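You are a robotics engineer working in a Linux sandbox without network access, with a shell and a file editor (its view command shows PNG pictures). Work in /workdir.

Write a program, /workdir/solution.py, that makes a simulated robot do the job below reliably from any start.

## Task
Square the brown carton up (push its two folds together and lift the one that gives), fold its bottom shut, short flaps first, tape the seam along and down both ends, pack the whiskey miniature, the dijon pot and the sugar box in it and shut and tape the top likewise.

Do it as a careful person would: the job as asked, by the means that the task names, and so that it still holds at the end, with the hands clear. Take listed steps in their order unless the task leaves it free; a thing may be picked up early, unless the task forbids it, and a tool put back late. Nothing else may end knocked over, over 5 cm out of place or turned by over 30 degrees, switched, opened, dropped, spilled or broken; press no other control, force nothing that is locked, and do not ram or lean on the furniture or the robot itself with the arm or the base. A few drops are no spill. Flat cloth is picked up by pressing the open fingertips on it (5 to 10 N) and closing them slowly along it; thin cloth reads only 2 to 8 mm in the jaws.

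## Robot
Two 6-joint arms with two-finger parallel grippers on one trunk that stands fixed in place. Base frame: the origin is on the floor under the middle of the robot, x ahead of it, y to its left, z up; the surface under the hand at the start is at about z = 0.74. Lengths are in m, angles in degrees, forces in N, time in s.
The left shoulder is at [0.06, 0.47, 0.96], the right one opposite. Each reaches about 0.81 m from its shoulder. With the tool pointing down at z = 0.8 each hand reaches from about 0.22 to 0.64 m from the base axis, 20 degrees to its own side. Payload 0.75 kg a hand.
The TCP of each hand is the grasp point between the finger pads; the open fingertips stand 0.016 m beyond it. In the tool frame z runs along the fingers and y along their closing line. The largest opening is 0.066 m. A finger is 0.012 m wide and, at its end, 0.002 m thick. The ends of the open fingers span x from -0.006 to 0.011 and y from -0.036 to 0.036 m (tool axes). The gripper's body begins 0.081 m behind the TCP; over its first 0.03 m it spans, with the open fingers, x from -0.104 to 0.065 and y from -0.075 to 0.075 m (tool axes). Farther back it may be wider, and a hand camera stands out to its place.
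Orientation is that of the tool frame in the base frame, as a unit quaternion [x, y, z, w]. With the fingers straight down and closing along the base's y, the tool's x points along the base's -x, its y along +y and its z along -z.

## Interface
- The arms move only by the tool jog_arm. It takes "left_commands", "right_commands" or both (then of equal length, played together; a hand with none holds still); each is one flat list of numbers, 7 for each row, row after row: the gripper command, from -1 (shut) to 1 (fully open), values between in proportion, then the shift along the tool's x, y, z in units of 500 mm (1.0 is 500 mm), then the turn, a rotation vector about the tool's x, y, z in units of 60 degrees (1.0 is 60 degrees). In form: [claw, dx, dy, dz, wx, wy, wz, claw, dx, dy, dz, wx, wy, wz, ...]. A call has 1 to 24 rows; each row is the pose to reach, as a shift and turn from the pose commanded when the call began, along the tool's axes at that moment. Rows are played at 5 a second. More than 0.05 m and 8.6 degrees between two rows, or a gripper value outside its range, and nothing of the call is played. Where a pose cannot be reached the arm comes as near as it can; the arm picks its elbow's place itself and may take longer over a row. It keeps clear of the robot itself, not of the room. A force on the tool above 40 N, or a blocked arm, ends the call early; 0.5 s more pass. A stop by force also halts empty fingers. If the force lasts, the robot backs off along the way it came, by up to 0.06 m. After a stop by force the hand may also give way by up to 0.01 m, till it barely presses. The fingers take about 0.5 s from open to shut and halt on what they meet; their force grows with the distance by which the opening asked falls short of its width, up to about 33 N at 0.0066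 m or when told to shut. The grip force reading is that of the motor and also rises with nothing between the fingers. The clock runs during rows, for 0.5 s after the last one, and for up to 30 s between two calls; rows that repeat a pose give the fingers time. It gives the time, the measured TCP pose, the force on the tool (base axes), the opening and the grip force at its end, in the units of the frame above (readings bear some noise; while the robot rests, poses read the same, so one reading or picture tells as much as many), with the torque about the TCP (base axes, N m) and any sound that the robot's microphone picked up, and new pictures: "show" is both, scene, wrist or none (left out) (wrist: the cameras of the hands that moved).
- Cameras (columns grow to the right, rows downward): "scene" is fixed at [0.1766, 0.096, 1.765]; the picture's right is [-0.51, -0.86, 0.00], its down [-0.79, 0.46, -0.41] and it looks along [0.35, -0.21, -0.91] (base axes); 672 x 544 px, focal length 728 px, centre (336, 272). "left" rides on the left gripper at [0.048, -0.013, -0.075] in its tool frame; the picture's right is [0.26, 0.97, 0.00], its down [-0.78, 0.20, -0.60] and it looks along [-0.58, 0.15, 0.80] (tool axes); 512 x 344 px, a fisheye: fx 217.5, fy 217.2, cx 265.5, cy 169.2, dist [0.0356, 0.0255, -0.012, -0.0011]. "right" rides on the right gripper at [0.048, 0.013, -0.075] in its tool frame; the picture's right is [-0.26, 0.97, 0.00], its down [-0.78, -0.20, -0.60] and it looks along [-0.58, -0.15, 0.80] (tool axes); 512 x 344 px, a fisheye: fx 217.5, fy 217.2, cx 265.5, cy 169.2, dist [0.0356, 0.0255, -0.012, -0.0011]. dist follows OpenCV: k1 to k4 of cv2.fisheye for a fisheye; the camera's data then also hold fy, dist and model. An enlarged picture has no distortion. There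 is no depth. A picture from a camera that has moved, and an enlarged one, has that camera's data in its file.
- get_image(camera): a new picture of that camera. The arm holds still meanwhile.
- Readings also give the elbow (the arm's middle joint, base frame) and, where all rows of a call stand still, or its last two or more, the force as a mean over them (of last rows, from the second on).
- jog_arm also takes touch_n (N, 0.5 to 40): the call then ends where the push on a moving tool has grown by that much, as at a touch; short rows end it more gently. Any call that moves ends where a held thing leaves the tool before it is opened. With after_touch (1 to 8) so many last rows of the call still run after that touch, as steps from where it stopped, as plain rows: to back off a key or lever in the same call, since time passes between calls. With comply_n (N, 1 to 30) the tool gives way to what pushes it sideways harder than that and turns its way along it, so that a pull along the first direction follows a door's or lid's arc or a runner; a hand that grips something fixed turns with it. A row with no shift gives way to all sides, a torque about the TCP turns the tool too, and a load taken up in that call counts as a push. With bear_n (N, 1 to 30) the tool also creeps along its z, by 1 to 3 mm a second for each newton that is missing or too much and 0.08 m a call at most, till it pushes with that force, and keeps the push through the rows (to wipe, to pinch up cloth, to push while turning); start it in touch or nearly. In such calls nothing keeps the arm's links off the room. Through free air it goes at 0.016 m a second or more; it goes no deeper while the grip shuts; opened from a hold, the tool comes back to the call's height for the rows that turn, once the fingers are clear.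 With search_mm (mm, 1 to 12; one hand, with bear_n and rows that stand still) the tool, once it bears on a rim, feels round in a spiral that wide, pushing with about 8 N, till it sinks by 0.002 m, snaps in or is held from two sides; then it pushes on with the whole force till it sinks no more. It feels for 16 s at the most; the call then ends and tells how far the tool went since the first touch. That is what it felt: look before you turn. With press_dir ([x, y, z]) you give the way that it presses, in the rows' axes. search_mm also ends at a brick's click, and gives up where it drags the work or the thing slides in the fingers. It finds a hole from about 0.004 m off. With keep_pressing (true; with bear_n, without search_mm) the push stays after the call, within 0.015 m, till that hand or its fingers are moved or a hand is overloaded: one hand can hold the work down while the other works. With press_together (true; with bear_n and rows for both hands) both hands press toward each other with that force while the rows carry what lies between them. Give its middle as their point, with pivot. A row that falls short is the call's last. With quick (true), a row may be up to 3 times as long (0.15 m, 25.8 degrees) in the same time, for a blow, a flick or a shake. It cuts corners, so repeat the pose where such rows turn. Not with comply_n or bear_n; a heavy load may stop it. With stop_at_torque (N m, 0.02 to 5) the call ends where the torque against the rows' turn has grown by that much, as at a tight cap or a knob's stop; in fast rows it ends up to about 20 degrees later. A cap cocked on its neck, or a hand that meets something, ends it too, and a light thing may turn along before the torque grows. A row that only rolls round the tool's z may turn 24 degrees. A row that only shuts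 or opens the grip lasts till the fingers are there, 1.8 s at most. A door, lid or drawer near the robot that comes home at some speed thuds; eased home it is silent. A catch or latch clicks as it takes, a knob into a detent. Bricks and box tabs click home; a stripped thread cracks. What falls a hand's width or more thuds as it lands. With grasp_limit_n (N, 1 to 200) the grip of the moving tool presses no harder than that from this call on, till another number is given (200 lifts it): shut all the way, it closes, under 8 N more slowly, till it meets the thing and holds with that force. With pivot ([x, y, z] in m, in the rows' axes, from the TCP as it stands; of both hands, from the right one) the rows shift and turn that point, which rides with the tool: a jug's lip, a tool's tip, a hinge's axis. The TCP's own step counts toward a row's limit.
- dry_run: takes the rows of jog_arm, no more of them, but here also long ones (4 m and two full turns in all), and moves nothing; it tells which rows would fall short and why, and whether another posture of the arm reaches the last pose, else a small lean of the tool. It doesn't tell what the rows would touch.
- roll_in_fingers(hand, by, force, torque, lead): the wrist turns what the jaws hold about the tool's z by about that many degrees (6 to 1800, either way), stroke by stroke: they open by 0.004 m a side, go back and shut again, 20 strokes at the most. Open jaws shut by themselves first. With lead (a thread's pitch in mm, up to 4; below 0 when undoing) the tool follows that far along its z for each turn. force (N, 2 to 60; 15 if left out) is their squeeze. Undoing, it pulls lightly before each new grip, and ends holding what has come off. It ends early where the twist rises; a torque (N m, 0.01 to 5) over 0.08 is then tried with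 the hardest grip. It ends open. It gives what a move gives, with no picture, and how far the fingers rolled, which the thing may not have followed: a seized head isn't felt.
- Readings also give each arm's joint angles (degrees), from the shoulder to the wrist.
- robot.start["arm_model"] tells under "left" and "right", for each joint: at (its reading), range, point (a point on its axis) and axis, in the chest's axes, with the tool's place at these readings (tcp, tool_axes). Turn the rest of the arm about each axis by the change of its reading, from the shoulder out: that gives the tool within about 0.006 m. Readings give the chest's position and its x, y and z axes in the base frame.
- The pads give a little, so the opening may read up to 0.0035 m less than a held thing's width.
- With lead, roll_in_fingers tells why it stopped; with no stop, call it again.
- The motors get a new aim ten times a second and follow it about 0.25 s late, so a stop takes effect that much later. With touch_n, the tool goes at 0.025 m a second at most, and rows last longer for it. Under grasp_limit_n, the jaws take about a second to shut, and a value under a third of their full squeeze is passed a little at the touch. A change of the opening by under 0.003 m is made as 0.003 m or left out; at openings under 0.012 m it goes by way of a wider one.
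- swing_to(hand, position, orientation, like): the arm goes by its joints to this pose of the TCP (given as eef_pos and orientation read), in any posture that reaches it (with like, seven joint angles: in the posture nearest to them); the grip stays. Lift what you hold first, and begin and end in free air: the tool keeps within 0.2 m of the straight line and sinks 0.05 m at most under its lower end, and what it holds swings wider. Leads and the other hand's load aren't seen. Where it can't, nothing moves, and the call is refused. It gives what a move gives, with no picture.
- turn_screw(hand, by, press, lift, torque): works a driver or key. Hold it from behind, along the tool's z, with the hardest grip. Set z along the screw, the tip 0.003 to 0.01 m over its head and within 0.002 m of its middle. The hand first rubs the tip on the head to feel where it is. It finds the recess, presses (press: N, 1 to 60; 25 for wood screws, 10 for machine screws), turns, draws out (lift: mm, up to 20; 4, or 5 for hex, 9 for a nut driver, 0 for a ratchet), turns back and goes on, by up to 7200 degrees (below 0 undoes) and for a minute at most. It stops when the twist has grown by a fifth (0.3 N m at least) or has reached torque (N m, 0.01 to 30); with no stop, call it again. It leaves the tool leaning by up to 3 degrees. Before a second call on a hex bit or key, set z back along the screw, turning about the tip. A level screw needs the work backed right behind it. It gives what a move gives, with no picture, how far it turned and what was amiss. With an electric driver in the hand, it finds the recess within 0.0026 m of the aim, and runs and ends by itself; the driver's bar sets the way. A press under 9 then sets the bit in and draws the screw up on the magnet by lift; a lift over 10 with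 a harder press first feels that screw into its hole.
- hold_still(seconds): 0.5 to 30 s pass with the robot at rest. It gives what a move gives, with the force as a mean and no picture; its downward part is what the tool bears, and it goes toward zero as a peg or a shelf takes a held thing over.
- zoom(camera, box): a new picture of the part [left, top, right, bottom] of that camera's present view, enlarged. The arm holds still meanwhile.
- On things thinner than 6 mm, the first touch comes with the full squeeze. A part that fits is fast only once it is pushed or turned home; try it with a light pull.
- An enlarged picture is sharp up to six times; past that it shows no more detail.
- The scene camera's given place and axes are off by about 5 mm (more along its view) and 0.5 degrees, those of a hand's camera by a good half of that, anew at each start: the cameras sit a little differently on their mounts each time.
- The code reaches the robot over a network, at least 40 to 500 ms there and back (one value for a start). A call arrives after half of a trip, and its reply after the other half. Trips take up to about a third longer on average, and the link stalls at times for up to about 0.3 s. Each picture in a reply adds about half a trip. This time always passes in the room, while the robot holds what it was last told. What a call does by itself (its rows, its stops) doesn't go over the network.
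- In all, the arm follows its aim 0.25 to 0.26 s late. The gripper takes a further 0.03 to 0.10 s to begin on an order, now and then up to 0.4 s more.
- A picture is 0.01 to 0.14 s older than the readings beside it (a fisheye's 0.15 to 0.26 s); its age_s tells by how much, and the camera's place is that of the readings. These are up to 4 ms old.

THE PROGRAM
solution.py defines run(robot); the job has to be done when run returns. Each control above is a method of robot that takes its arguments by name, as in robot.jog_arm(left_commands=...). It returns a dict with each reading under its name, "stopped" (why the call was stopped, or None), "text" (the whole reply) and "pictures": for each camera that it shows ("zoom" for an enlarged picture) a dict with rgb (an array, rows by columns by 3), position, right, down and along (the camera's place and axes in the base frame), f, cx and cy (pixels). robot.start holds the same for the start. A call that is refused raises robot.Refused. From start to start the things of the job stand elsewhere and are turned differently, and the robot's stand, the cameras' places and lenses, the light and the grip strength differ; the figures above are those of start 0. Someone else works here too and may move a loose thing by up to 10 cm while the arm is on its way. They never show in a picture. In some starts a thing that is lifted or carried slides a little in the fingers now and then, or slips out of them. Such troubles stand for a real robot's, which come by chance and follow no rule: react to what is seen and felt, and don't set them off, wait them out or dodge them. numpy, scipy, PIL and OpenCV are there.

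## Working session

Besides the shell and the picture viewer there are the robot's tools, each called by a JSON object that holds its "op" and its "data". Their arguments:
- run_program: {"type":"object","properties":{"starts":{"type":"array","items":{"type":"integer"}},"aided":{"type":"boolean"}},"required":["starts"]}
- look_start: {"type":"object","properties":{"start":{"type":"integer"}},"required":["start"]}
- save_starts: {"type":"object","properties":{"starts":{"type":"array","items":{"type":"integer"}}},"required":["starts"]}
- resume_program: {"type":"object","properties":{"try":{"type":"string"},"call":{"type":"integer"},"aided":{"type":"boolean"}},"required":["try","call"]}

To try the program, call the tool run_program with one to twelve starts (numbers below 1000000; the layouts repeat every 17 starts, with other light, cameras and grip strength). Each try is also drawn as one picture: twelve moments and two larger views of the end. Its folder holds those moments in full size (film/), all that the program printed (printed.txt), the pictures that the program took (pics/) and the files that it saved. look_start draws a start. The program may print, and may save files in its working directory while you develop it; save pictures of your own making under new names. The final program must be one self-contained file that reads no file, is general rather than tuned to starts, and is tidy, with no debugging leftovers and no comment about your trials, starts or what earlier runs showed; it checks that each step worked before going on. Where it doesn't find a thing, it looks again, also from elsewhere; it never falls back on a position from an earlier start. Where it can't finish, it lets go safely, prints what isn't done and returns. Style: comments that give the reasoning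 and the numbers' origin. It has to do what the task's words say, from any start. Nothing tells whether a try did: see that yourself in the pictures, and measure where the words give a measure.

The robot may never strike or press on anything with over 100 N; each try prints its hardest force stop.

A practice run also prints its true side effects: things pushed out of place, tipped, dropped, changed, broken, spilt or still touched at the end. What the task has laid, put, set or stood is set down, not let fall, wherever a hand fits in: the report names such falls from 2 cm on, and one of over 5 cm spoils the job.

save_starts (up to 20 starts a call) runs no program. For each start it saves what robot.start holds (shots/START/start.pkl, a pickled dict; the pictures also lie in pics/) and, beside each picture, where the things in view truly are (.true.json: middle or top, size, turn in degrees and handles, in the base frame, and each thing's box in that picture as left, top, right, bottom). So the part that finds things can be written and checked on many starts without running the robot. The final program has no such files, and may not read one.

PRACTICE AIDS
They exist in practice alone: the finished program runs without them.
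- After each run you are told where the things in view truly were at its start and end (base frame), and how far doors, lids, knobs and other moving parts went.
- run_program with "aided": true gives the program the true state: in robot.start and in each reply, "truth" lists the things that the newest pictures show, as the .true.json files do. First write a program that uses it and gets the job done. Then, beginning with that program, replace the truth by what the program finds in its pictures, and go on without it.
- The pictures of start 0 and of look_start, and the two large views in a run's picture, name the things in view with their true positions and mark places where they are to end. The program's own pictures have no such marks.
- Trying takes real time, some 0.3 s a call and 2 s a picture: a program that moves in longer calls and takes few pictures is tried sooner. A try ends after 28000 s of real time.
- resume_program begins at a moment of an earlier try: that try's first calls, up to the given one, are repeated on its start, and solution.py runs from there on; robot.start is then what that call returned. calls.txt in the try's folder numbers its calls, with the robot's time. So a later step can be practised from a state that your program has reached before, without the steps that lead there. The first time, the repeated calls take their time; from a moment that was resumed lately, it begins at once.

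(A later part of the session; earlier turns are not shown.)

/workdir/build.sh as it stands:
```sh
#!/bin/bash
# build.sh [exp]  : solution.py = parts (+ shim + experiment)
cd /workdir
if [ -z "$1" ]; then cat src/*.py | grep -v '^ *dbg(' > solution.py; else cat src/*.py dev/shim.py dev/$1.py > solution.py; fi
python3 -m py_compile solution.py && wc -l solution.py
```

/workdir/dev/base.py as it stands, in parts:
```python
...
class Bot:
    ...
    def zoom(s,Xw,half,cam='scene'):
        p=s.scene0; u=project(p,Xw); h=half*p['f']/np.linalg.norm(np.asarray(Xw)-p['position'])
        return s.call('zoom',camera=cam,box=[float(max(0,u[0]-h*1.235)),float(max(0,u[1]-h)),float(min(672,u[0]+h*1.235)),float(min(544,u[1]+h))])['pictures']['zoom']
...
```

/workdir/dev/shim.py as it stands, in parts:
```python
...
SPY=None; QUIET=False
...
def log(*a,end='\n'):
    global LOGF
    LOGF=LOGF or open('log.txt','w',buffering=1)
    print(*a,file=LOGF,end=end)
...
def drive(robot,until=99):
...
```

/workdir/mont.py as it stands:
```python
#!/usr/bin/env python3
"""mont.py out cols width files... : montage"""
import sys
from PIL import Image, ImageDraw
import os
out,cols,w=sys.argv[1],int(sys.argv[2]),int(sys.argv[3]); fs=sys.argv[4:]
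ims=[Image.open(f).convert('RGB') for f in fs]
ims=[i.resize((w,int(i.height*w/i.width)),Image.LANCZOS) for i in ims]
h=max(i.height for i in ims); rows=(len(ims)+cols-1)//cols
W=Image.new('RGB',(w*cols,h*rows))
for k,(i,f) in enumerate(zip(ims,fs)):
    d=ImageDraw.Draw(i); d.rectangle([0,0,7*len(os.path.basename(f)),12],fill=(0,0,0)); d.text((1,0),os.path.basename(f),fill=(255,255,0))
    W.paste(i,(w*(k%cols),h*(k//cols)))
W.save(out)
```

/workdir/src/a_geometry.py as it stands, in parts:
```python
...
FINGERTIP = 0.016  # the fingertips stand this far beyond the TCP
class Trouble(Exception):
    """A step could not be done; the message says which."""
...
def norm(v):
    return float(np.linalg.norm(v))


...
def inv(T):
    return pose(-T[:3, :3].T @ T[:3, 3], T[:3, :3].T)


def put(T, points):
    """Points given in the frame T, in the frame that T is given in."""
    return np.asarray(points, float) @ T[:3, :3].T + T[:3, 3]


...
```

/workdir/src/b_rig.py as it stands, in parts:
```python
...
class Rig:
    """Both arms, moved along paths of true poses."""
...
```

{"op": "run_program", "data": {"starts": [0,1,2,3,4,5], "aided": true}}

```text
start 0: the program ran to its end; ended at 410 s after 255 calls; force stops 0; side effects: none; picture: runs/099_start0/film.png
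truly, at the start (base frame, m): brown carton middle [0.475, -0.152, 0.754], turned -89.0 degrees; whiskey miniature middle [0.468, 0.252, 0.759], turned 3.0 degrees; brown carton inside top [0.431, -0.153, 0.825], turned -89.0 degrees; dijon pot middle [0.45, 0.055, 0.785], turned -140.0 degrees; sugar box middle [0.632, 0.076, 0.791], turned 144.0 degrees; brown carton left bottom flap middle [0.392, -0.124, 0.76], turned to 0.0 degrees (shut 90.0, open 0.0); brown carton front bottom flap middle [0.389, -0.154, 0.754], turned to 0.0 degrees (shut 90.0, open 0.0); brown carton back bottom flap middle [0.392, -0.294, 0.763], turned to 0.0 degrees (shut 90.0, open 0.0); brown carton left wall middle [0.474, -0.122, 0.76], turned to 2.0 degrees (shut 90.0, open 0.0); brown carton back wall middle [0.478, -0.292, 0.763], turned to 178.0 degrees (shut 90.0, open 0.0); grey packing board middle [0.502, -0.222, 0.746], turned -89.0 degrees; brown carton left top flap middle [0.557, -0.12, 0.76], turned to 0.0 degrees (shut 90.0, open 0.0); brown carton front top flap middle [0.561, -0.151, 0.754], turned to 0.0 degrees (shut 90.0, open 0.0)
truly, at the end (base frame, m): whiskey miniature middle [0.317, 0.456, 0.78], turned -10.0 degrees; dijon pot middle [0.434, 0.459, 0.773], turned -141.0 degrees; sugar box middle [0.552, 0.456, 0.779], turned 140.0 degrees; brown carton right top flap middle [0.432, -0.667, 0.952], turned to -0.0 degrees (shut 90.0, open 0.0); brown carton back top flap middle [0.435, -0.606, 0.857], turned to 0.0 degrees (shut 90.0, open 0.0); brown carton right wall middle [0.349, -0.668, 0.952], turned to 77.8 degrees (shut 90.0, open 0.0); brown carton back wall middle [0.348, -0.607, 0.857], turned to 102.2 degrees (shut 90.0, open 0.0); red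 tape gun middle [0.507, -0.536, 0.781], turned 1.0 degrees; brown carton right bottom flap middle [0.267, -0.67, 0.952], turned to 0.0 degrees (shut 90.0, open 0.0); brown carton back bottom flap middle [0.262, -0.609, 0.858], turned to 0.0 degrees (shut 90.0, open 0.0); brown carton front top flap middle [0.437, -0.749, 0.843], turned to 0.3 degrees (shut 90.0, open 0.0); brown carton left top flap middle [0.432, -0.688, 0.749], turned to 0.3 degrees (shut 90.0, open 0.0); brown carton left wall middle [0.349, -0.689, 0.749], turned to 77.8 degrees (shut 90.0, open 0.0); grey packing board middle [0.502, -0.222, 0.746], turned -89.0 degrees; brown carton front bottom flap middle [0.264, -0.751, 0.843], turned to 0.3 degrees (shut 90.0, open 0.0); brown carton left bottom flap middle [0.267, -0.69, 0.749], turned to -0.0 degrees (shut 90.0, open 0.0)
truly, parts that move: brown carton left bottom flap turns from 90 (shut) to 0 (open) degrees: 0 at the start, 0 to 0 on the way, -0 at the end; brown carton front bottom flap turns from 90 (shut) to 0 (open) degrees: 0 at the start, 0 to 0.3 on the way, 0.3 at the end; brown carton back bottom flap turns from 90 (shut) to 0 (open) degrees: 0 at the start, 0 to 0 on the way, 0 at the end; brown carton left wall turns from 90 (shut) to 0 (open) degrees: 2 at the start, 2 to 135 on the way, 77.8 at the end; brown carton back wall turns from 90 (shut) to 0 (open) degrees: 178 at the start, 45 to 178 on the way, 102.2 at the end; brown carton left top flap turns from 90 (shut) to 0 (open) degrees: 0 at the start, 0 to 0.3 on the way, 0.3 at the end; brown carton front top flap turns from 90 (shut) to 0 (open) degrees: 0 at the start, 0 to 0.4 on the way, 0.3 at the end; brown carton back top flap turns from 90 (shut) to 0 (open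) degrees: 0 at the start, 0 to 0 on the way, 0 at the end
D0#66 D1#158 TROUBLE in squaring the carton up # 254 : the carton is not to be seen as it should be

start 1: the program ran to its end; ended at 448 s after 266 calls; force stops 1, the hardest at 40 N; side effects: parcel is still touched; parcel right is still touched; picture: runs/099_start1/film.png
truly, at the start (base frame, m): whiskey miniature middle [0.373, 0.244, 0.792], turned -170.0 degrees; brown carton inside top [0.383, -0.081, 0.825], turned -79.0 degrees; dijon pot middle [0.385, 0.088, 0.785], turned -176.0 degrees; sugar box middle [0.597, 0.137, 0.791], turned -101.0 degrees; brown carton back bottom flap middle [0.369, -0.226, 0.763], turned to 0.0 degrees (shut 90.0, open 0.0); brown carton back wall middle [0.454, -0.21, 0.763], turned to 178.0 degrees (shut 90.0, open 0.0); brown carton front bottom flap middle [0.342, -0.089, 0.754], turned to 0.0 degrees (shut 90.0, open 0.0); grey packing board middle [0.447, -0.165, 0.746], turned -90.0 degrees; brown carton left bottom flap middle [0.34, -0.059, 0.76], turned to 0.0 degrees (shut 90.0, open 0.0); brown carton left wall middle [0.421, -0.043, 0.76], turned to 2.0 degrees (shut 90.0, open 0.0); brown carton back top flap middle [0.538, -0.194, 0.763], turned to 0.0 degrees (shut 90.0, open 0.0); brown carton front top flap middle [0.512, -0.056, 0.754], turned to 0.0 degrees (shut 90.0, open 0.0); brown carton left top flap middle [0.502, -0.028, 0.76], turned to 0.0 degrees (shut 90.0, open 0.0); red tape gun middle [0.446, -0.48, 0.781], turned 0.0 degrees; carton leaflet middle [0.762, -0.163, 0.873], turned -86.0 degrees
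truly, at the end (base frame, m): whiskey miniature middle [0.311, 0.461, 0.78], turned -170.0 degrees; brown carton inside top [0.346, 0.0, 0.831], turned -79.0 degrees; dijon pot middle [0.426, 0.463, 0.773], turned -176.0 degrees; sugar box middle [0.554, 0.459, 0.779], turned -119.0 degrees; grey packing board middle [0.447, -0.165, 0.746], turned -90.0 degrees; brown carton left wall middle [0.384, 0.039, 0.766], turned to 2.0 degrees (shut 90.0, open 0.0); brown carton right wall middle [0.423, -0.157, 0.759], turned to 2.0 degrees (shut 90.0, open 0.0); brown carton back wall middle [0.417, -0.128, 0.766], turned to 178.0 degrees (shut 90.0, open 0.0); brown carton right bottom flap middle [0.342, -0.174, 0.76], turned to -0.0 degrees (shut 90.0, open 0.0); brown carton left top flap middle [0.464, 0.055, 0.765], turned to 0.0 degrees (shut 90.0, open 0.0); brown carton left bottom flap middle [0.303, 0.023, 0.766], turned to 0.0 degrees (shut 90.0, open 0.0); brown carton back bottom flap middle [0.333, -0.145, 0.767], turned to 0.0 degrees (shut 90.0, open 0.0); brown carton front top flap middle [0.474, 0.027, 0.758], turned to 0.3 degrees (shut 90.0, open 0.0); brown carton front bottom flap middle [0.305, -0.008, 0.76], turned to 0.1 degrees (shut 90.0, open 0.0); brown carton back top flap middle [0.502, -0.111, 0.765], turned to 0.0 degrees (shut 90.0, open 0.0); red tape gun middle [0.446, -0.48, 0.781], turned 0.0 degrees
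truly, parts that move: brown carton back bottom flap turns from 90 (shut) to 0 (open) degrees: 0 at the start, 0 to 0 on the way, 0 at the end; brown carton back wall turns from 90 (shut) to 0 (open) degrees: 178 at the start, 178 to 178 on the way, 178 at the end; brown carton front bottom flap turns from 90 (shut) to 0 (open) degrees: 0 at the start, 0 to 0.1 on the way, 0.1 at the end; brown carton left bottom flap turns from 90 (shut) to 0 (open) degrees: 0 at the start, 0 to 0 on the way, 0 at the end; brown carton left wall turns from 90 (shut) to 0 (open) degrees: 2 at the start, 2 to 2 on the way, 2 at the end; brown carton back top flap turns from 90 (shut) to 0 (open) degrees: 0 at the start, 0 to 0 on the way, 0 at the end; brown carton front top flap turns from 90 (shut) to 0 (open) degrees: 0 at the start, 0 to 0.3 on the way, 0.3 at the end; brown carton left top flap turns from 90 (shut) to 0 (open) degrees: 0 at the start, 0 to 0 on the way, 0 at the end
D0#74 D1#177 [stop] 265 TROUBLE in squaring the carton up # 265 : stopped in row 1 (right hand): the force on the tool passed its limit at 40 N (the readings are from after the stop); the commanded pose is now the measured one

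start 2: the program ran to its end; ended at 369 s after 244 calls; force stops 1, the hardest at 40 N; side effects: parcel is still touched; parcel right is still touched; picture: runs/099_start2/film.png
truly, at the start (base frame, m): brown carton middle [0.321, -0.087, 0.754], turned -90.0 degrees; whiskey miniature middle [0.225, 0.2, 0.792], turned -15.0 degrees; brown carton inside top [0.277, -0.087, 0.825], turned -90.0 degrees; dijon pot middle [0.394, 0.209, 0.785], turned -51.0 degrees; sugar box middle [0.505, 0.086, 0.791], turned -151.0 degrees; brown carton left bottom flap middle [0.239, -0.057, 0.76], turned to 0.0 degrees (shut 90.0, open 0.0); brown carton left wall middle [0.321, -0.057, 0.76], turned to 2.0 degrees (shut 90.0, open 0.0); brown carton front bottom flap middle [0.235, -0.087, 0.754], turned to 0.0 degrees (shut 90.0, open 0.0); brown carton left top flap middle [0.404, -0.057, 0.76], turned to 0.0 degrees (shut 90.0, open 0.0); grey packing board middle [0.347, -0.157, 0.746], turned -90.0 degrees; brown carton back bottom flap middle [0.236, -0.227, 0.763], turned to 0.0 degrees (shut 90.0, open 0.0); brown carton back wall middle [0.322, -0.227, 0.763], turned to 178.0 degrees (shut 90.0, open 0.0); brown carton front top flap middle [0.408, -0.087, 0.754], turned to 0.0 degrees (shut 90.0, open 0.0); brown carton back top flap middle [0.408, -0.227, 0.763], turned to 0.0 degrees (shut 90.0, open 0.0)
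truly, at the end (base frame, m): whiskey miniature middle [0.313, 0.457, 0.78], turned -15.0 degrees; brown carton inside top [0.325, 0.011, 0.829], turned -101.0 degrees; dijon pot middle [0.433, 0.457, 0.773], turned -51.0 degrees; sugar box middle [0.555, 0.456, 0.779], turned -160.0 degrees; brown carton left wall middle [0.375, 0.032, 0.765], turned to 2.0 degrees (shut 90.0, open 0.0); brown carton right wall middle [0.336, -0.164, 0.759], turned to 2.0 degrees (shut 90.0, open 0.0); grey packing board middle [0.347, -0.157, 0.746], turned -90.0 degrees; brown carton back wall middle [0.342, -0.134, 0.766], turned to 178.0 degrees (shut 90.0, open 0.0); brown carton right bottom flap middle [0.255, -0.148, 0.758], turned to 0.5 degrees (shut 90.0, open 0.0); brown carton left top flap middle [0.456, 0.016, 0.766], turned to 0.0 degrees (shut 90.0, open 0.0); brown carton left bottom flap middle [0.295, 0.049, 0.764], turned to -0.2 degrees (shut 90.0, open 0.0); brown carton back bottom flap middle [0.257, -0.117, 0.764], turned to -0.2 degrees (shut 90.0, open 0.0); brown carton front top flap middle [0.454, -0.014, 0.76], turned to 0.1 degrees (shut 90.0, open 0.0); brown carton front bottom flap middle [0.285, 0.02, 0.757], turned to 0.6 degrees (shut 90.0, open 0.0); brown carton back top flap middle [0.427, -0.151, 0.767], turned to 0.0 degrees (shut 90.0, open 0.0); red tape gun middle [0.347, -0.472, 0.781], turned 0.0 degrees
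truly, parts that move: brown carton left bottom flap turns from 90 (shut) to 0 (open) degrees: 0 at the start, -0.2 to 0 on the way, -0.2 at the end; brown carton left wall turns from 90 (shut) to 0 (open) degrees: 2 at the start, 2 to 2 on the way, 2 at the end; brown carton front bottom flap turns from 90 (shut) to 0 (open) degrees: 0 at the start, 0 to 0.7 on the way, 0.6 at the end; brown carton left top flap turns from 90 (shut) to 0 (open) degrees: 0 at the start, 0 to 0 on the way, 0 at the end; brown carton back bottom flap turns from 90 (shut) to 0 (open) degrees: 0 at the start, -0.2 to 0 on the way, -0.2 at the end; brown carton back wall turns from 90 (shut) to 0 (open) degrees: 178 at the start, 178 to 178 on the way, 178 at the end; brown carton front top flap turns from 90 (shut) to 0 (open) degrees: 0 at the start, 0 to 0.1 on the way, 0.1 at the end; brown carton back top flap turns from 90 (shut) to 0 (open) degrees: 0 at the start, 0 to 0 on the way, 0 at the end
D0#71 D1#163 [stop] 243 TROUBLE in squaring the carton up # 243 : stopped in row 1 (left hand): the force on the tool passed its limit at 40 N (the readings are from after the stop); the commanded pose is now the measured one

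start 3: the program ran to its end; ended at 1533 s after 824 calls; force stops 0; side effects: none; picture: runs/099_start3/film.png
truly, at the start (base frame, m): brown carton middle [0.431, -0.094, 0.754], turned -90.0 degrees; whiskey miniature middle [0.369, 0.152, 0.792], turned 74.0 degrees; brown carton inside top [0.386, -0.095, 0.825], turned -90.0 degrees; dijon pot middle [0.506, 0.079, 0.785], turned -57.0 degrees; sugar box middle [0.588, 0.176, 0.791], turned -79.0 degrees; brown carton back bottom flap middle [0.345, -0.235, 0.763], turned to 0.0 degrees (shut 90.0, open 0.0); brown carton back wall middle [0.431, -0.234, 0.763], turned to 178.0 degrees (shut 90.0, open 0.0); brown carton front bottom flap middle [0.344, -0.095, 0.754], turned to 0.0 degrees (shut 90.0, open 0.0); grey packing board middle [0.456, -0.164, 0.746], turned -90.0 degrees; brown carton left bottom flap middle [0.348, -0.065, 0.76], turned to 0.0 degrees (shut 90.0, open 0.0); brown carton back top flap middle [0.518, -0.234, 0.763], turned to 0.0 degrees (shut 90.0, open 0.0); brown carton left wall middle [0.431, -0.064, 0.76], turned to 2.0 degrees (shut 90.0, open 0.0); brown carton front top flap middle [0.517, -0.094, 0.754], turned to 0.0 degrees (shut 90.0, open 0.0); brown carton left top flap middle [0.513, -0.064, 0.76], turned to 0.0 degrees (shut 90.0, open 0.0); red tape gun middle [0.456, -0.479, 0.781], turned 0.0 degrees; carton leaflet middle [0.772, -0.138, 0.873], turned -89.0 degrees
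truly, at the end (base frame, m): brown carton middle [0.421, -0.131, 0.804], turned -178.0 degrees; whiskey miniature middle [0.415, -0.099, 0.795], turned 66.0 degrees; sugar box middle [0.413, -0.034, 0.794], turned -88.0 degrees; brown carton back top flap middle [0.411, -0.014, 0.88], turned to 45.3 degrees (shut 90.0, open 0.0); red tape gun middle [0.46, -0.288, 0.781], turned -91.0 degrees; brown carton right top flap middle [0.35, -0.06, 0.852], turned to 88.5 degrees (shut 90.0, open 0.0); brown carton front top flap middle [0.42, -0.106, 0.88], turned to 46.3 degrees (shut 90.0, open 0.0); brown carton left top flap middle [0.482, -0.059, 0.851], turned to 89.8 degrees (shut 90.0, open 0.0); brown carton back wall middle [0.41, 0.012, 0.804], turned to 92.7 degrees (shut 90.0, open 0.0); brown carton right wall middle [0.314, -0.063, 0.804], turned to 87.3 degrees (shut 90.0, open 0.0); grey packing board middle [0.456, -0.164, 0.746], turned -90.0 degrees; brown carton left wall middle [0.518, -0.057, 0.804], turned to 87.3 degrees (shut 90.0, open 0.0); brown carton left bottom flap middle [0.482, -0.059, 0.757], turned to 89.7 degrees (shut 90.0, open 0.0); brown carton front bottom flap middle [0.42, -0.096, 0.754], turned to 90.0 degrees (shut 90.0, open 0.0); carton leaflet middle [0.772, -0.138, 0.873], turned -89.0 degrees
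truly, parts that move: brown carton back bottom flap turns from 90 (shut) to 0 (open) degrees: 0 at the start, 0 to 90.5 on the way, 90 at the end; brown carton back wall turns from 90 (shut) to 0 (open) degrees: 178 at the start, 45 to 178 on the way, 92.7 at the end; brown carton front bottom flap turns from 90 (shut) to 0 (open) degrees: 0 at the start, -0.2 to 90.6 on the way, 90 at the end; brown carton left bottom flap turns from 90 (shut) to 0 (open) degrees: 0 at the start, 0 to 154.7 on the way, 89.7 at the end; brown carton back top flap turns from 90 (shut) to 0 (open) degrees: 0 at the start, -109.2 to 90.4 on the way, 45.3 at the end; brown carton left wall turns from 90 (shut) to 0 (open) degrees: 2 at the start, 2 to 135 on the way, 87.3 at the end; brown carton front top flap turns from 90 (shut) to 0 (open) degrees: 0 at the start, -108 to 90.4 on the way, 46.3 at the end; brown carton left top flap turns from 90 (shut) to 0 (open) degrees: 0 at the start, -0.7 to 162.4 on the way, 89.8 at the end
D0#70 [stop] 94 D1#187 D2#258 D3#277 D4#298 D5#318 D6#338 D7#424 D8#449 D9#485 [stop] 605 D10#651 D11#734 [stop] 823 TROUBLE in taping the top # 823 : the tape gun slipped out of the fingers

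start 4: the program ran to its end; ended at 1725 s after 882 calls; force stops 0; side effects: none; picture: runs/099_start4/film.png
truly, at the start (base frame, m): whiskey miniature middle [0.306, 0.244, 0.792], turned 132.0 degrees; brown carton inside top [0.385, -0.072, 0.825], turned -88.0 degrees; dijon pot middle [0.391, 0.164, 0.785], turned -27.0 degrees; sugar box middle [0.478, 0.257, 0.791], turned -148.0 degrees; brown carton left bottom flap middle [0.346, -0.043, 0.76], turned to 0.0 degrees (shut 90.0, open 0.0); brown carton front bottom flap middle [0.343, -0.073, 0.754], turned to 0.0 degrees (shut 90.0, open 0.0); brown carton back bottom flap middle [0.349, -0.213, 0.763], turned to 0.0 degrees (shut 90.0, open 0.0); grey packing board middle [0.397, -0.115, 0.746], turned -90.0 degrees; brown carton left wall middle [0.429, -0.04, 0.76], turned to 2.0 degrees (shut 90.0, open 0.0); brown carton back wall middle [0.435, -0.21, 0.763], turned to 178.0 degrees (shut 90.0, open 0.0); brown carton left top flap middle [0.511, -0.037, 0.76], turned to 0.0 degrees (shut 90.0, open 0.0); brown carton front top flap middle [0.516, -0.067, 0.754], turned to 0.0 degrees (shut 90.0, open 0.0); brown carton back top flap middle [0.521, -0.207, 0.763], turned to 0.0 degrees (shut 90.0, open 0.0); red tape gun middle [0.396, -0.43, 0.781], turned 0.0 degrees; carton leaflet middle [0.726, -0.091, 0.873], turned -96.0 degrees
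truly, at the end (base frame, m): brown carton middle [0.411, -0.135, 0.804], turned 180.0 degrees; whiskey miniature middle [0.402, -0.1, 0.795], turned 132.0 degrees; sugar box middle [0.408, -0.033, 0.794], turned -90.0 degrees
truly, parts that move: brown carton left bottom flap turns from 90 (shut) to 0 (open) degrees: 0 at the start, 0 to 154.3 on the way, 89.7 at the end; brown carton front bottom flap turns from 90 (shut) to 0 (open) degrees: 0 at the start, -0.2 to 90.4 on the way, 90 at the end; brown carton back bottom flap turns from 90 (shut) to 0 (open) degrees: 0 at the start, 0 to 90.4 on the way, 90 at the end; brown carton left wall turns from 90 (shut) to 0 (open) degrees: 2 at the start, 2 to 135.1 on the way, 87.5 at the end; brown carton back wall turns from 90 (shut) to 0 (open) degrees: 178 at the start, 45 to 178 on the way, 92.5 at the end; brown carton left top flap turns from 90 (shut) to 0 (open) degrees: 0 at the start, -0.5 to 159.2 on the way, 89.9 at the end; brown carton front top flap turns from 90 (shut) to 0 (open) degrees: 0 at the start, -113.6 to 90.4 on the way, 90.2 at the end; brown carton back top flap turns from 90 (shut) to 0 (open) degrees: 0 at the start, -107 to 90.3 on the way, 90.2 at the end
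D0#75 D1#180 D2#255 D3#278 D4#302 D5#324 D6#346 D7#498 D8#525 D9#565 D10#706 D11#794 D12#877 D13#882

start 5: the program ran to its end; ended at 492 s after 313 calls; force stops 0; side effects: none; picture: runs/099_start5/film.png
truly, at the start (base frame, m): brown carton middle [0.472, -0.029, 0.754], turned -90.0 degrees; whiskey miniature middle [0.428, 0.197, 0.792], turned 85.0 degrees; brown carton inside top [0.428, -0.029, 0.825], turned -90.0 degrees; dijon pot middle [0.527, 0.25, 0.785], turned -83.0 degrees; sugar box middle [0.621, 0.118, 0.791], turned 100.0 degrees; brown carton back bottom flap middle [0.385, -0.169, 0.763], turned to 0.0 degrees (shut 90.0, open 0.0); brown carton front bottom flap middle [0.386, -0.029, 0.754], turned to 0.0 degrees (shut 90.0, open 0.0); brown carton left bottom flap middle [0.39, 0.001, 0.76], turned to 0.0 degrees (shut 90.0, open 0.0); brown carton back wall middle [0.472, -0.169, 0.763], turned to 178.0 degrees (shut 90.0, open 0.0); brown carton left wall middle [0.472, 0.001, 0.76], turned to 2.0 degrees (shut 90.0, open 0.0); grey packing board middle [0.497, -0.1, 0.746], turned -90.0 degrees; brown carton back top flap middle [0.558, -0.17, 0.763], turned to 0.0 degrees (shut 90.0, open 0.0); brown carton left top flap middle [0.555, 0.0, 0.76], turned to 0.0 degrees (shut 90.0, open 0.0); brown carton front top flap middle [0.559, -0.03, 0.754], turned to 0.0 degrees (shut 90.0, open 0.0)
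truly, at the end (base frame, m): brown carton middle [0.42, -0.14, 0.873], turned -3.0 degrees; whiskey miniature middle [0.31, 0.458, 0.78], turned 84.0 degrees; brown carton inside top [0.424, -0.068, 0.918], turned -3.0 degrees; dijon pot middle [0.428, 0.458, 0.773], turned -83.0 degrees; sugar box middle [0.554, 0.46, 0.779], turned 120.0 degrees; brown carton front bottom flap middle [0.42, -0.14, 0.96], turned to 0.1 degrees (shut 90.0, open 0.0); brown carton left bottom flap middle [0.361, -0.066, 0.922], turned to 87.2 degrees (shut 90.0, open 0.0); brown carton right bottom flap middle [0.493, -0.071, 0.922], turned to 86.8 degrees (shut 90.0, open 0.0); brown carton back bottom flap middle [0.435, 0.003, 0.96], turned to 0.0 degrees (shut 90.0, open 0.0); brown carton left wall middle [0.326, -0.062, 0.873], turned to 87.2 degrees (shut 90.0, open 0.0); brown carton right wall middle [0.529, -0.074, 0.873], turned to 87.2 degrees (shut 90.0, open 0.0); brown carton back wall middle [0.435, 0.003, 0.873], turned to 92.8 degrees (shut 90.0, open 0.0); brown carton front top flap middle [0.42, -0.14, 0.787], turned to 0.5 degrees (shut 90.0, open 0.0); brown carton left top flap middle [0.326, -0.062, 0.791], turned to 0.0 degrees (shut 90.0, open 0.0); brown carton right top flap middle [0.529, -0.075, 0.791], turned to -0.0 degrees (shut 90.0, open 0.0); brown carton back top flap middle [0.435, 0.002, 0.787], turned to 0.9 degrees (shut 90.0, open 0.0)
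truly, parts that move: brown carton back bottom flap turns from 90 (shut) to 0 (open) degrees: 0 at the start, 0 to 0 on the way, 0 at the end; brown carton front bottom flap turns from 90 (shut) to 0 (open) degrees: 0 at the start, 0 to 0.2 on the way, 0.1 at the end; brown carton left bottom flap turns from 90 (shut) to 0 (open) degrees: 0 at the start, 0 to 156.9 on the way, 87.2 at the end; brown carton back wall turns from 90 (shut) to 0 (open) degrees: 178 at the start, 45 to 178 on the way, 92.8 at the end; brown carton left wall turns from 90 (shut) to 0 (open) degrees: 2 at the start, 2 to 135 on the way, 87.2 at the end; brown carton back top flap turns from 90 (shut) to 0 (open) degrees: 0 at the start, -0.3 to 1.2 on the way, 0.9 at the end; brown carton left top flap turns from 90 (shut) to 0 (open) degrees: 0 at the start, 0 to 0 on the way, 0 at the end; brown carton front top flap turns from 90 (shut) to 0 (open) degrees: 0 at the start, -0.3 to 2.5 on the way, 0.5 at the end
D0#74 D1#174 D2#247 D3#272 D4#294 TROUBLE in turning it lengthwise # 312 : right hand out of reach, approached as far as the arm can: row 1 (row 1: the arm can't take that pose from this posture; short by 0.0 m and 3.0 degrees)
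```

```bash
cd /workdir; for s in 0 1 2; do echo == $s; grep -v confirm runs/099_start$s/log.txt | sed -n '3,40p' | cut -c1-170 | grep -v '^ *File\|^    \|Traceback' ; done; for s in 3 4 5; do grep buckle runs/099_start$s/log.txt; done
```

```text
== 0
  inspect l0.68 r0.77 s0.81 skew 0 [0, 0, 0, 0] # 189  backB=0 backT=0 backW=178 frontB=0 frontT=0 leftB=0 leftT=0 leftW=2
  buckle 15 -7.7 15 # 206
  inspect l0.04! r0.22! s0.26! l0.14! r0.15! s0.35! l0.39! r0.37! s0.34! skew 39 [0, 0, 0, 0] # 254 true [ 0.349 -0.678  0.85 ] yaw -90.0 err [ 74. 176. -41.] -5.6 backB=
<run_path>.Trouble: the carton is not to be seen as it should be

   # 255 true [ 0.349 -0.678  0.85 ] yaw -90.0 err [ 74. 176. -41.] -5.6 backB=0 backT=0 backW=102 frontB=0 frontT=0 leftB=-0 leftT=0 leftW=78 rightB=0 rightT=-0 rightW=7
== 1
  inspect l0.71 r0.67 s0.76 skew 0 [0, 0, 0, 0] # 212  backB=0 backT=0 backW=178 frontB=0 frontT=0 leftB=0 leftT=0 leftW=2
  buckle 12 0.3 17 # 227
  buckle 15 0.1 19 # 239
  buckle 15 0.2 19 # 248
  buckle 18 -0.1 22 # 261
  [stop] 265 stopped in row 1 (right hand): the force on the tool passed its limit at 40 N (the readings are from after the stop); th
TROUBLE stopped in row 1 (right hand): the force on the tool passed its limit at 40 N (the readings are from after the stop); the commanded pose is now the measured one e
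<run_path>.Trouble: stopped in row 1 (right hand): the force on the tool passed its limit at 40 N (the readings are from after the stop); the commanded pose is now the me

   # 266  backB=0 backT=0 backW=178 frontB=0 frontT=0 leftB=0 leftT=0 leftW=2
== 2
  inspect l0.82 r0.80 s0.81 skew 0 [0, 0, 0, 0] # 196  backB=0 backT=0 backW=178 frontB=0 frontT=0 leftB=0 leftT=0 leftW=2
  buckle 18 -0.5 32 # 212
  buckle 18 0.9 33 # 225
  buckle 18 0.2 34 # 238
  [stop] 243 stopped in row 1 (left hand): the force on the tool passed its limit at 40 N (the readings are from after the stop); the
TROUBLE stopped in row 1 (left hand): the force on the tool passed its limit at 40 N (the readings are from after the stop); the commanded pose is now the measured one he
<run_path>.Trouble: stopped in row 1 (left hand): the force on the tool passed its limit at 40 N (the readings are from after the stop); the commanded pose is now the mea

   # 244  backB=-0 backT=0 backW=178 frontB=1 frontT=0 leftB=-0 leftT=0 leftW=2
  buckle 18 -5.6 19 # 240
  buckle 18 -6.7 20 # 231
  buckle 21 -7.2 18 # 225
```

View /workdir/runs/099_start0/film.png

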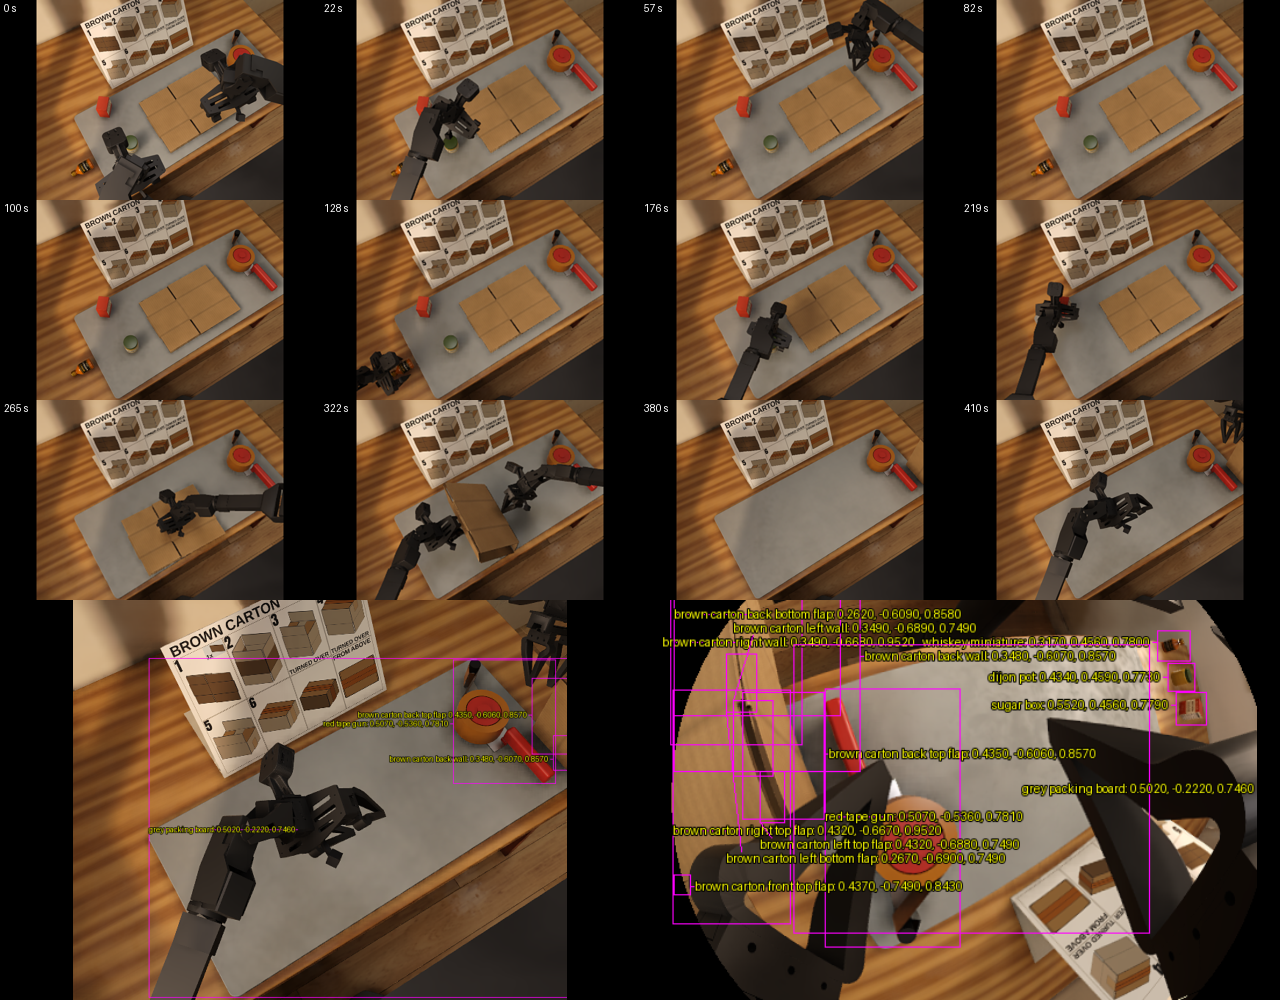

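```bash
cd /workdir && cat > dev/exp.py <<'EOF'
def state(tag,F,pic=False):
    b=JOB.bench; T={}
    for c in ('left','right'):
        if pic: SPY.zoom(camera=c,box=[215,125,315,195])
        SPY.get_image(camera=c); T.update(SPY.fresh)
    out=[tag]
    for a in b.arms:
        P=inv(F)@a.pose; tp=put(P,FINGERTIP*Z)*1e3
        out.append(f"{a.name[0]}({tp[0]:.0f},{tp[1]:.0f},{tp[2]:.1f}) t{np.degrees(np.arctan2(abs(P[1,2]),-P[2,2])):.0f} F{(F[:3,:3].T@a.force).round().astype(int)}")
    for k in ('left wall','right wall','back wall'):
        if k in T: out.append(k[0]+str((put(inv(F),T[k]['centre'])*1e3).round().astype(int)))
    out.append([T[k]['now'] for k in ('left wall','right wall') if k in T][:1])
    log(*out,'#',SPY.n)
_go2=Rig.go; CUR=[None]
def go2(self,*a,**k):
    r=_go2(self,*a,**k)
    if CUR[0] is not None and k.get('step',1)<0.009: state('g',CUR[0],pic=max(norm(x.force) for x in self.arms)>24)
    return r
Rig.go=go2
_oo=open_out
def open_out(b,F,s):
    CUR[0]=F; _oo(b,F,s); CUR[0]=None
    raise Trouble('end')
def run(robot): drive(robot,3)
EOF
./build.sh exp
```

```text
2247 solution.py
```

{"op": "resume_program", "data": {"try": "099_start2", "call": 163, "aided": true}}

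```text
start 2: the program ran to its end; ended at 404 s after 193 calls; force stops 1, the hardest at 40 N; side effects: parcel right is still touched; parcel front top is still touched; picture: runs/100_start2/film.png
truly, at the start (base frame, m): brown carton middle [0.321, -0.087, 0.754], turned -90.0 degrees; whiskey miniature middle [0.225, 0.2, 0.792], turned -15.0 degrees; brown carton inside top [0.277, -0.087, 0.825], turned -90.0 degrees; dijon pot middle [0.394, 0.209, 0.785], turned -51.0 degrees; sugar box middle [0.505, 0.086, 0.791], turned -151.0 degrees; brown carton left bottom flap middle [0.239, -0.057, 0.76], turned to 0.0 degrees (shut 90.0, open 0.0); brown carton left wall middle [0.321, -0.057, 0.76], turned to 2.0 degrees (shut 90.0, open 0.0); brown carton front bottom flap middle [0.235, -0.087, 0.754], turned to 0.0 degrees (shut 90.0, open 0.0); brown carton left top flap middle [0.404, -0.057, 0.76], turned to 0.0 degrees (shut 90.0, open 0.0); grey packing board middle [0.347, -0.157, 0.746], turned -90.0 degrees; brown carton back bottom flap middle [0.236, -0.227, 0.763], turned to 0.0 degrees (shut 90.0, open 0.0); brown carton back wall middle [0.322, -0.227, 0.763], turned to 178.0 degrees (shut 90.0, open 0.0); brown carton front top flap middle [0.408, -0.087, 0.754], turned to 0.0 degrees (shut 90.0, open 0.0); brown carton back top flap middle [0.408, -0.227, 0.763], turned to 0.0 degrees (shut 90.0, open 0.0)
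truly, at the end (base frame, m): brown carton middle [0.319, 0.012, 0.766], turned -88.0 degrees; whiskey miniature middle [0.313, 0.457, 0.78], turned -15.0 degrees; brown carton inside top [0.271, 0.012, 0.835], turned -88.0 degrees; dijon pot middle [0.433, 0.457, 0.773], turned -51.0 degrees; sugar box middle [0.555, 0.456, 0.779], turned -160.0 degrees; brown carton left top flap middle [0.4, 0.045, 0.777], turned to 0.1 degrees (shut 90.0, open 0.0); brown carton right wall middle [0.324, -0.158, 0.771], turned to 2.0 degrees (shut 90.0, open 0.0); grey packing board middle [0.348, -0.156, 0.746], turned -90.0 degrees; brown carton front top flap middle [0.406, 0.015, 0.771], turned to 0.2 degrees (shut 90.0, open 0.0); brown carton back wall middle [0.323, -0.128, 0.777], turned to 178.0 degrees (shut 90.0, open 0.0); brown carton left wall middle [0.318, 0.042, 0.772], turned to 2.0 degrees (shut 90.0, open 0.0); brown carton right bottom flap middle [0.242, -0.16, 0.766], turned to 0.0 degrees (shut 90.0, open 0.0); brown carton back bottom flap middle [0.237, -0.13, 0.772], turned to 0.0 degrees (shut 90.0, open 0.0); brown carton back top flap middle [0.409, -0.125, 0.782], turned to -0.2 degrees (shut 90.0, open 0.0); brown carton left bottom flap middle [0.236, 0.04, 0.767], turned to 0.0 degrees (shut 90.0, open 0.0); brown carton front bottom flap middle [0.233, 0.009, 0.761], turned to 0.3 degrees (shut 90.0, open 0.0)
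truly, parts that move: brown carton left bottom flap turns from 90 (shut) to 0 (open) degrees: 0 at the start, 0 to 0 on the way, 0 at the end; brown carton left wall turns from 90 (shut) to 0 (open) degrees: 2 at the start, 2 to 2 on the way, 2 at the end; brown carton front bottom flap turns from 90 (shut) to 0 (open) degrees: 0 at the start, 0 to 0.4 on the way, 0.3 at the end; brown carton left top flap turns from 90 (shut) to 0 (open) degrees: 0 at the start, -0.2 to 0.1 on the way, 0.1 at the end; brown carton back bottom flap turns from 90 (shut) to 0 (open) degrees: 0 at the start, 0 to 0 on the way, 0 at the end; brown carton back wall turns from 90 (shut) to 0 (open) degrees: 178 at the start, 178 to 178 on the way, 178 at the end; brown carton front top flap turns from 90 (shut) to 0 (open) degrees: 0 at the start, 0 to 0.7 on the way, 0.2 at the end; brown carton back top flap turns from 90 (shut) to 0 (open) degrees: 0 at the start, -0.2 to 0 on the way, -0.2 at the end
[stop] 355 TROUBLE in squaring the carton up # 355 : stopped in row 16 (left hand): the force on the tool passed its limit at 40 N (the readings are from after the stop); the commanded pose is now the measured one
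```

```bash
cd /workdir && cut -c1-170 runs/100_start2/log.txt | head -50; ls runs/100_start2/pics | grep zoom.png | tr '\n' ' '
```

```text
  inspect l0.81 r0.80 s0.81 skew 0 [0, 0, 0, 0] # 195  backB=0 backT=0 backW=178 frontB=0 frontT=0 leftB=0 leftT=0 leftW=2
g l(1,180,1.1) t35 F[-8  5  4] r(-0,-179,6.1) t35 F[-4 -4  5] l[-4 98  8] r[  -4 -101    4] b[ -4 -72  11] [2.0] # 205
g l(1,178,-0.2) t35 F[-9  4  5] r(-0,-177,6.6) t35 F[-4 -4  4] l[-4 98  8] r[  -4 -101    4] b[ -4 -72  11] [2.0] # 208
g l(1,176,0.7) t35 F[-8  5  4] r(-0,-174,6.4) t36 F[-4 -4  5] l[-4 98  8] r[  -4 -101    4] b[ -4 -72  11] [2.0] # 211
g l(6,174,-0.8) t34 F[-10  15   6] r(0,-170,2.9) t34 F[ -5 -19   6] l[  0 100   8] r[  -4 -100    4] b[ -3 -70  10] [2.0] # 214
g l(9,175,-0.6) t34 F[-13  20   8] r(2,-168,17.8) t34 F[ -1 -18  -7] l[  1 101  11] r[ -2 -99  16] b[ -1 -68  21] [2.0] # 219
g l(9,175,-0.3) t33 F[-15  23  11] r(4,-168,18.2) t34 F[ -5 -26   3] l[  2 102  11] r[  0 -98  16] b[  0 -68  21] [2.0] # 224
g l(11,177,-0.7) t33 F[-10  25  10] r(7,-162,52.8) t34 F[ -1 -30  -4] l[  5 105  19] r[  2 -94  45] b[  3 -63  46] [2.0] # 229
  buckle 15 -0.2 30 # 229
g l(1,190,4.0) t35 F[11 -5 -8] r(-0,-188,12.7) t35 F[ 5  4 -7] l[ -5 116  11] r[ -4 -84   3] b[ -4 -53  10] [2.0] # 232
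g l(1,180,0.5) t35 F[-8  5  4] r(0,-180,4.6) t35 F[-4 -3  4] l[ -3 105   9] r[ -2 -96   5] b[ -2 -65  11] [2.0] # 237
g l(0,178,0.4) t35 F[-7  4  3] r(-0,-177,4.3) t35 F[-4 -4  5] l[ -4 103   9] r[ -2 -97   5] b[ -3 -67  12] [2.0] # 240
g l(0,175,0.7) t35 F[-9  5  4] r(-0,-175,4.9) t35 F[-4 -4  4] l[ -5 101  10] r[ -3 -99   5] b[ -2 -69  11] [2.0] # 243
g l(4,174,0.6) t34 F[-11  15   5] r(-1,-170,1.9) t34 F[ -7 -18   7] l[ -1 100   9] r[  -1 -101    4] b[ -2 -70  10] [2.0] # 246
g l(6,174,-0.5) t34 F[-10  20   5] r(2,-169,15.8) t33 F[  1 -17  -7] l[  1 100  11] r[  0 -99  15] b[  1 -70  20] [2.0] # 249
g l(7,175,-0.4) t34 F[-11  22   6] r(3,-168,16.2) t33 F[ -5 -23   6] l[  1 101  11] r[  2 -99  15] b[  2 -68  20] [2.0] # 254
g l(9,175,-0.5) t34 F[-12  25   9] r(2,-168,13.7) t33 F[ -5 -28   6] l[  2 102  10] r[  1 -99  13] b[  2 -68  18] [2.0] # 259
g l(11,178,-0.5) t33 F[-10  29  10] r(6,-161,49.3) t33 F[ -2 -33  -4] l[  6 105  18] r[  5 -93  42] b[  4 -63  44] [2.0] # 264
  buckle 18 -0.2 33 # 264
g l(-0,190,4.3) t35 F[11 -5 -8] r(0,-190,10.3) t35 F[ 5  4 -6] l[ -6 115  12] r[ -6 -84   3] b[ -5 -55  10] [2.0] # 267
g l(1,180,-0.5) t35 F[-9  4  4] r(-1,-180,7.0) t35 F[-4 -5  4] l[ -5 105   9] r[ -2 -95   5] b[ -2 -64  11] [2.0] # 271
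g l(1,177,-0.5) t35 F[-9  5  5] r(-1,-177,6.4) t35 F[-5 -3  4] l[ -4 102   9] r[ -2 -98   5] b[ -3 -67  11] [2.0] # 274
g l(1,175,-0.3) t35 F[-9  4  4] r(-0,-175,7.3) t35 F[-4 -4  2] l[ -4 101   9] r[  -2 -100    5] b[ -2 -69  11] [2.0] # 277
g l(4,174,-0.3) t34 F[-11  15   7] r(0,-170,5.3) t34 F[ -7 -17   9] l[ -1 100   8] r[  -2 -100    4] b[ -1 -70  10] [2.0] # 280
g l(7,175,-0.6) t34 F[-10  19   8] r(2,-169,18.9) t33 F[ -1 -16  -6] l[  0 101  11] r[  0 -99  15] b[  0 -69  20] [2.0] # 283
g l(8,175,-0.5) t34 F[-11  23  10] r(3,-169,19.3) t33 F[ -7 -27   5] l[  2 102  11] r[  2 -99  15] b[  2 -68  20] [2.0] # 288
g l(9,175,-0.7) t33 F[-13  27  11] r(3,-169,17.2) t33 F[ -4 -28   6] l[  3 102  11] r[  2 -99  14] b[  2 -68  19] [2.0] # 293
g l(12,177,-0.4) t33 F[-10  29  12] r(4,-163,47.6) t33 F[ -2 -33  -5] l[  6 105  17] r[  3 -94  39] b[  4 -63  41] [2.0] # 298
  buckle 18 -0.8 33 # 298
g l(-3,169,14.3) t37 F[ 11 -23  -6] r(-3,-175,22.3) t37 F[ 4 26 -6] l[-8 94 24] r[  -6 -106   21] b[ -6 -75  27] [2.0] # 303
g l(22,228,-0.6) t33 F[-13   6  12] r(6,-198,1.4) t33 F[ -7 -11  22] l[-24  72  12] r[  -3 -127    2] b[ -6 -97   9] [2.0] # 312
g l(23,227,-0.3) t33 F[-3  3  5] r(7,-197,1.4) t33 F[-3 -5  5] l[-25  72  12] r[  -3 -127    2] b[ -6 -97   9] [2.0] # 315
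g l(23,224,0.1) t32 F[-5  1 -3] r(7,-196,1.5) t32 F[ 0 -3  0] l[-26  74  12] r[  -3 -125    2] b[ -7 -95   9] [2.0] # 318
g l(24,215,-0.5) t32 F[-10   6   7] r(6,-184,1.7) t32 F[-3 -6  7] l[-35  85  11] r[  -6 -113    2] b[-10 -83   9] [2.0] # 321
g l(24,210,-0.6) t32 F[-9  4  5] r(6,-179,16.4) t32 F[ 1 -1 -6] l[-36  90  10] r[  -6 -108   13] b[-11 -78  19] [2.0] # 324
g l(23,207,-0.5) t32 F[-9  6  8] r(6,-176,16.3) t32 F[-4 -5  4] l[-38  93  10] r[  -7 -105   13] b[-11 -75  18] [2.0] # 327
g l(24,204,-0.5) t32 F[-10   7   7] r(6,-174,14.4) t32 F[-4 -5  2] l[-38  95  10] r[  -7 -103   12] b[-12 -73  17] [2.0] # 330
g l(24,201,-0.5) t32 F[-11   6   7] r(5,-171,14.0) t32 F[-4 -5  3] l[-39  98  10] r[  -7 -100   11] b[-12 -69  17] [2.0] # 333
g l(24,198,-0.7) t32 F[-9  7  7] r(6,-168,14.5) t32 F[-4 -5  4] l[-39 101  10] r[ -7 -97  12] b[-12 -66  17] [2.0] # 336
g l(25,195,-0.6) t32 F[-10   8   7] r(5,-165,13.3) t32 F[-4 -5  3] l[-41 103  10] r[ -8 -94  11] b[-13 -64  16] [2.0] # 339
g l(25,191,-0.6) t32 F[-10   7   7] r(6,-162,13.4) t32 F[-4 -5  3] l[-42 106  10] r[ -8 -91  11] b[-12 -61  16] [2.0] # 342
g l(27,191,-0.6) t32 F[-8  9  8] r(6,-162,11.6) t31 F[ -6 -10   3] l[-40 107   9] r[ -8 -91   9] b[-12 -61  15] [2.0] # 345
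g l(28,191,-0.5) t32 F[-10  11   8] r(7,-162,9.8) t31 F[ -6 -14   4] l[-39 107   9] r[ -7 -92   8] b[-11 -61  14] [2.0] # 348
g l(31,191,-0.4) t32 F[-10  15   9] r(7,-161,8.0) t31 F[ -7 -18   5] l[-37 107   9] r[ -6 -91   6] b[-10 -61  12] [2.0] # 351
g l(35,195,-0.5) t32 F[-7 17 12] r(8,-154,37.8) t31 F[ -3 -21  -6] l[-33 114  15] r[ -3 -83  31] b[ -8 -52  34] [2.0] # 354
  buckle 39 -0.7 22 # 354
  [stop] 355 stopped in row 16 (left hand): the force on the tool passed its limit at 40 N (the readings are from after the stop); th
TROUBLE stopped in row 16 (left hand): the force on the tool passed its limit at 40 N (the readings are from after the stop); the commanded pose is now the measured one ^
  File "solution.py", line 1504, in <genexpr>
    if start or any(buckle(dict(zip(bench.arms, heights))) for heights in tries):
251_zoom.png 253_zoom.png 256_zoom.png 258_zoom.png 261_zoom.png 263_zoom.png 287_zoom.png 289_zoom.png 292_zoom.png 294_zoom.png 297_zoom.png 299_zoom.png 322_zoom.png 324_zoom.png 327_zoom.png 329_zoom.png 332_zoom.png 334_zoom.png 337_zoom.png 339_zoom.png 347_zoom.png 349_zoom.png 
```

```bash
cd /workdir && python3 mont.py v/a.png 2 700 runs/100_start2/pics/{256,258,297,299}_zoom.png
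```

```text
(no output)
```

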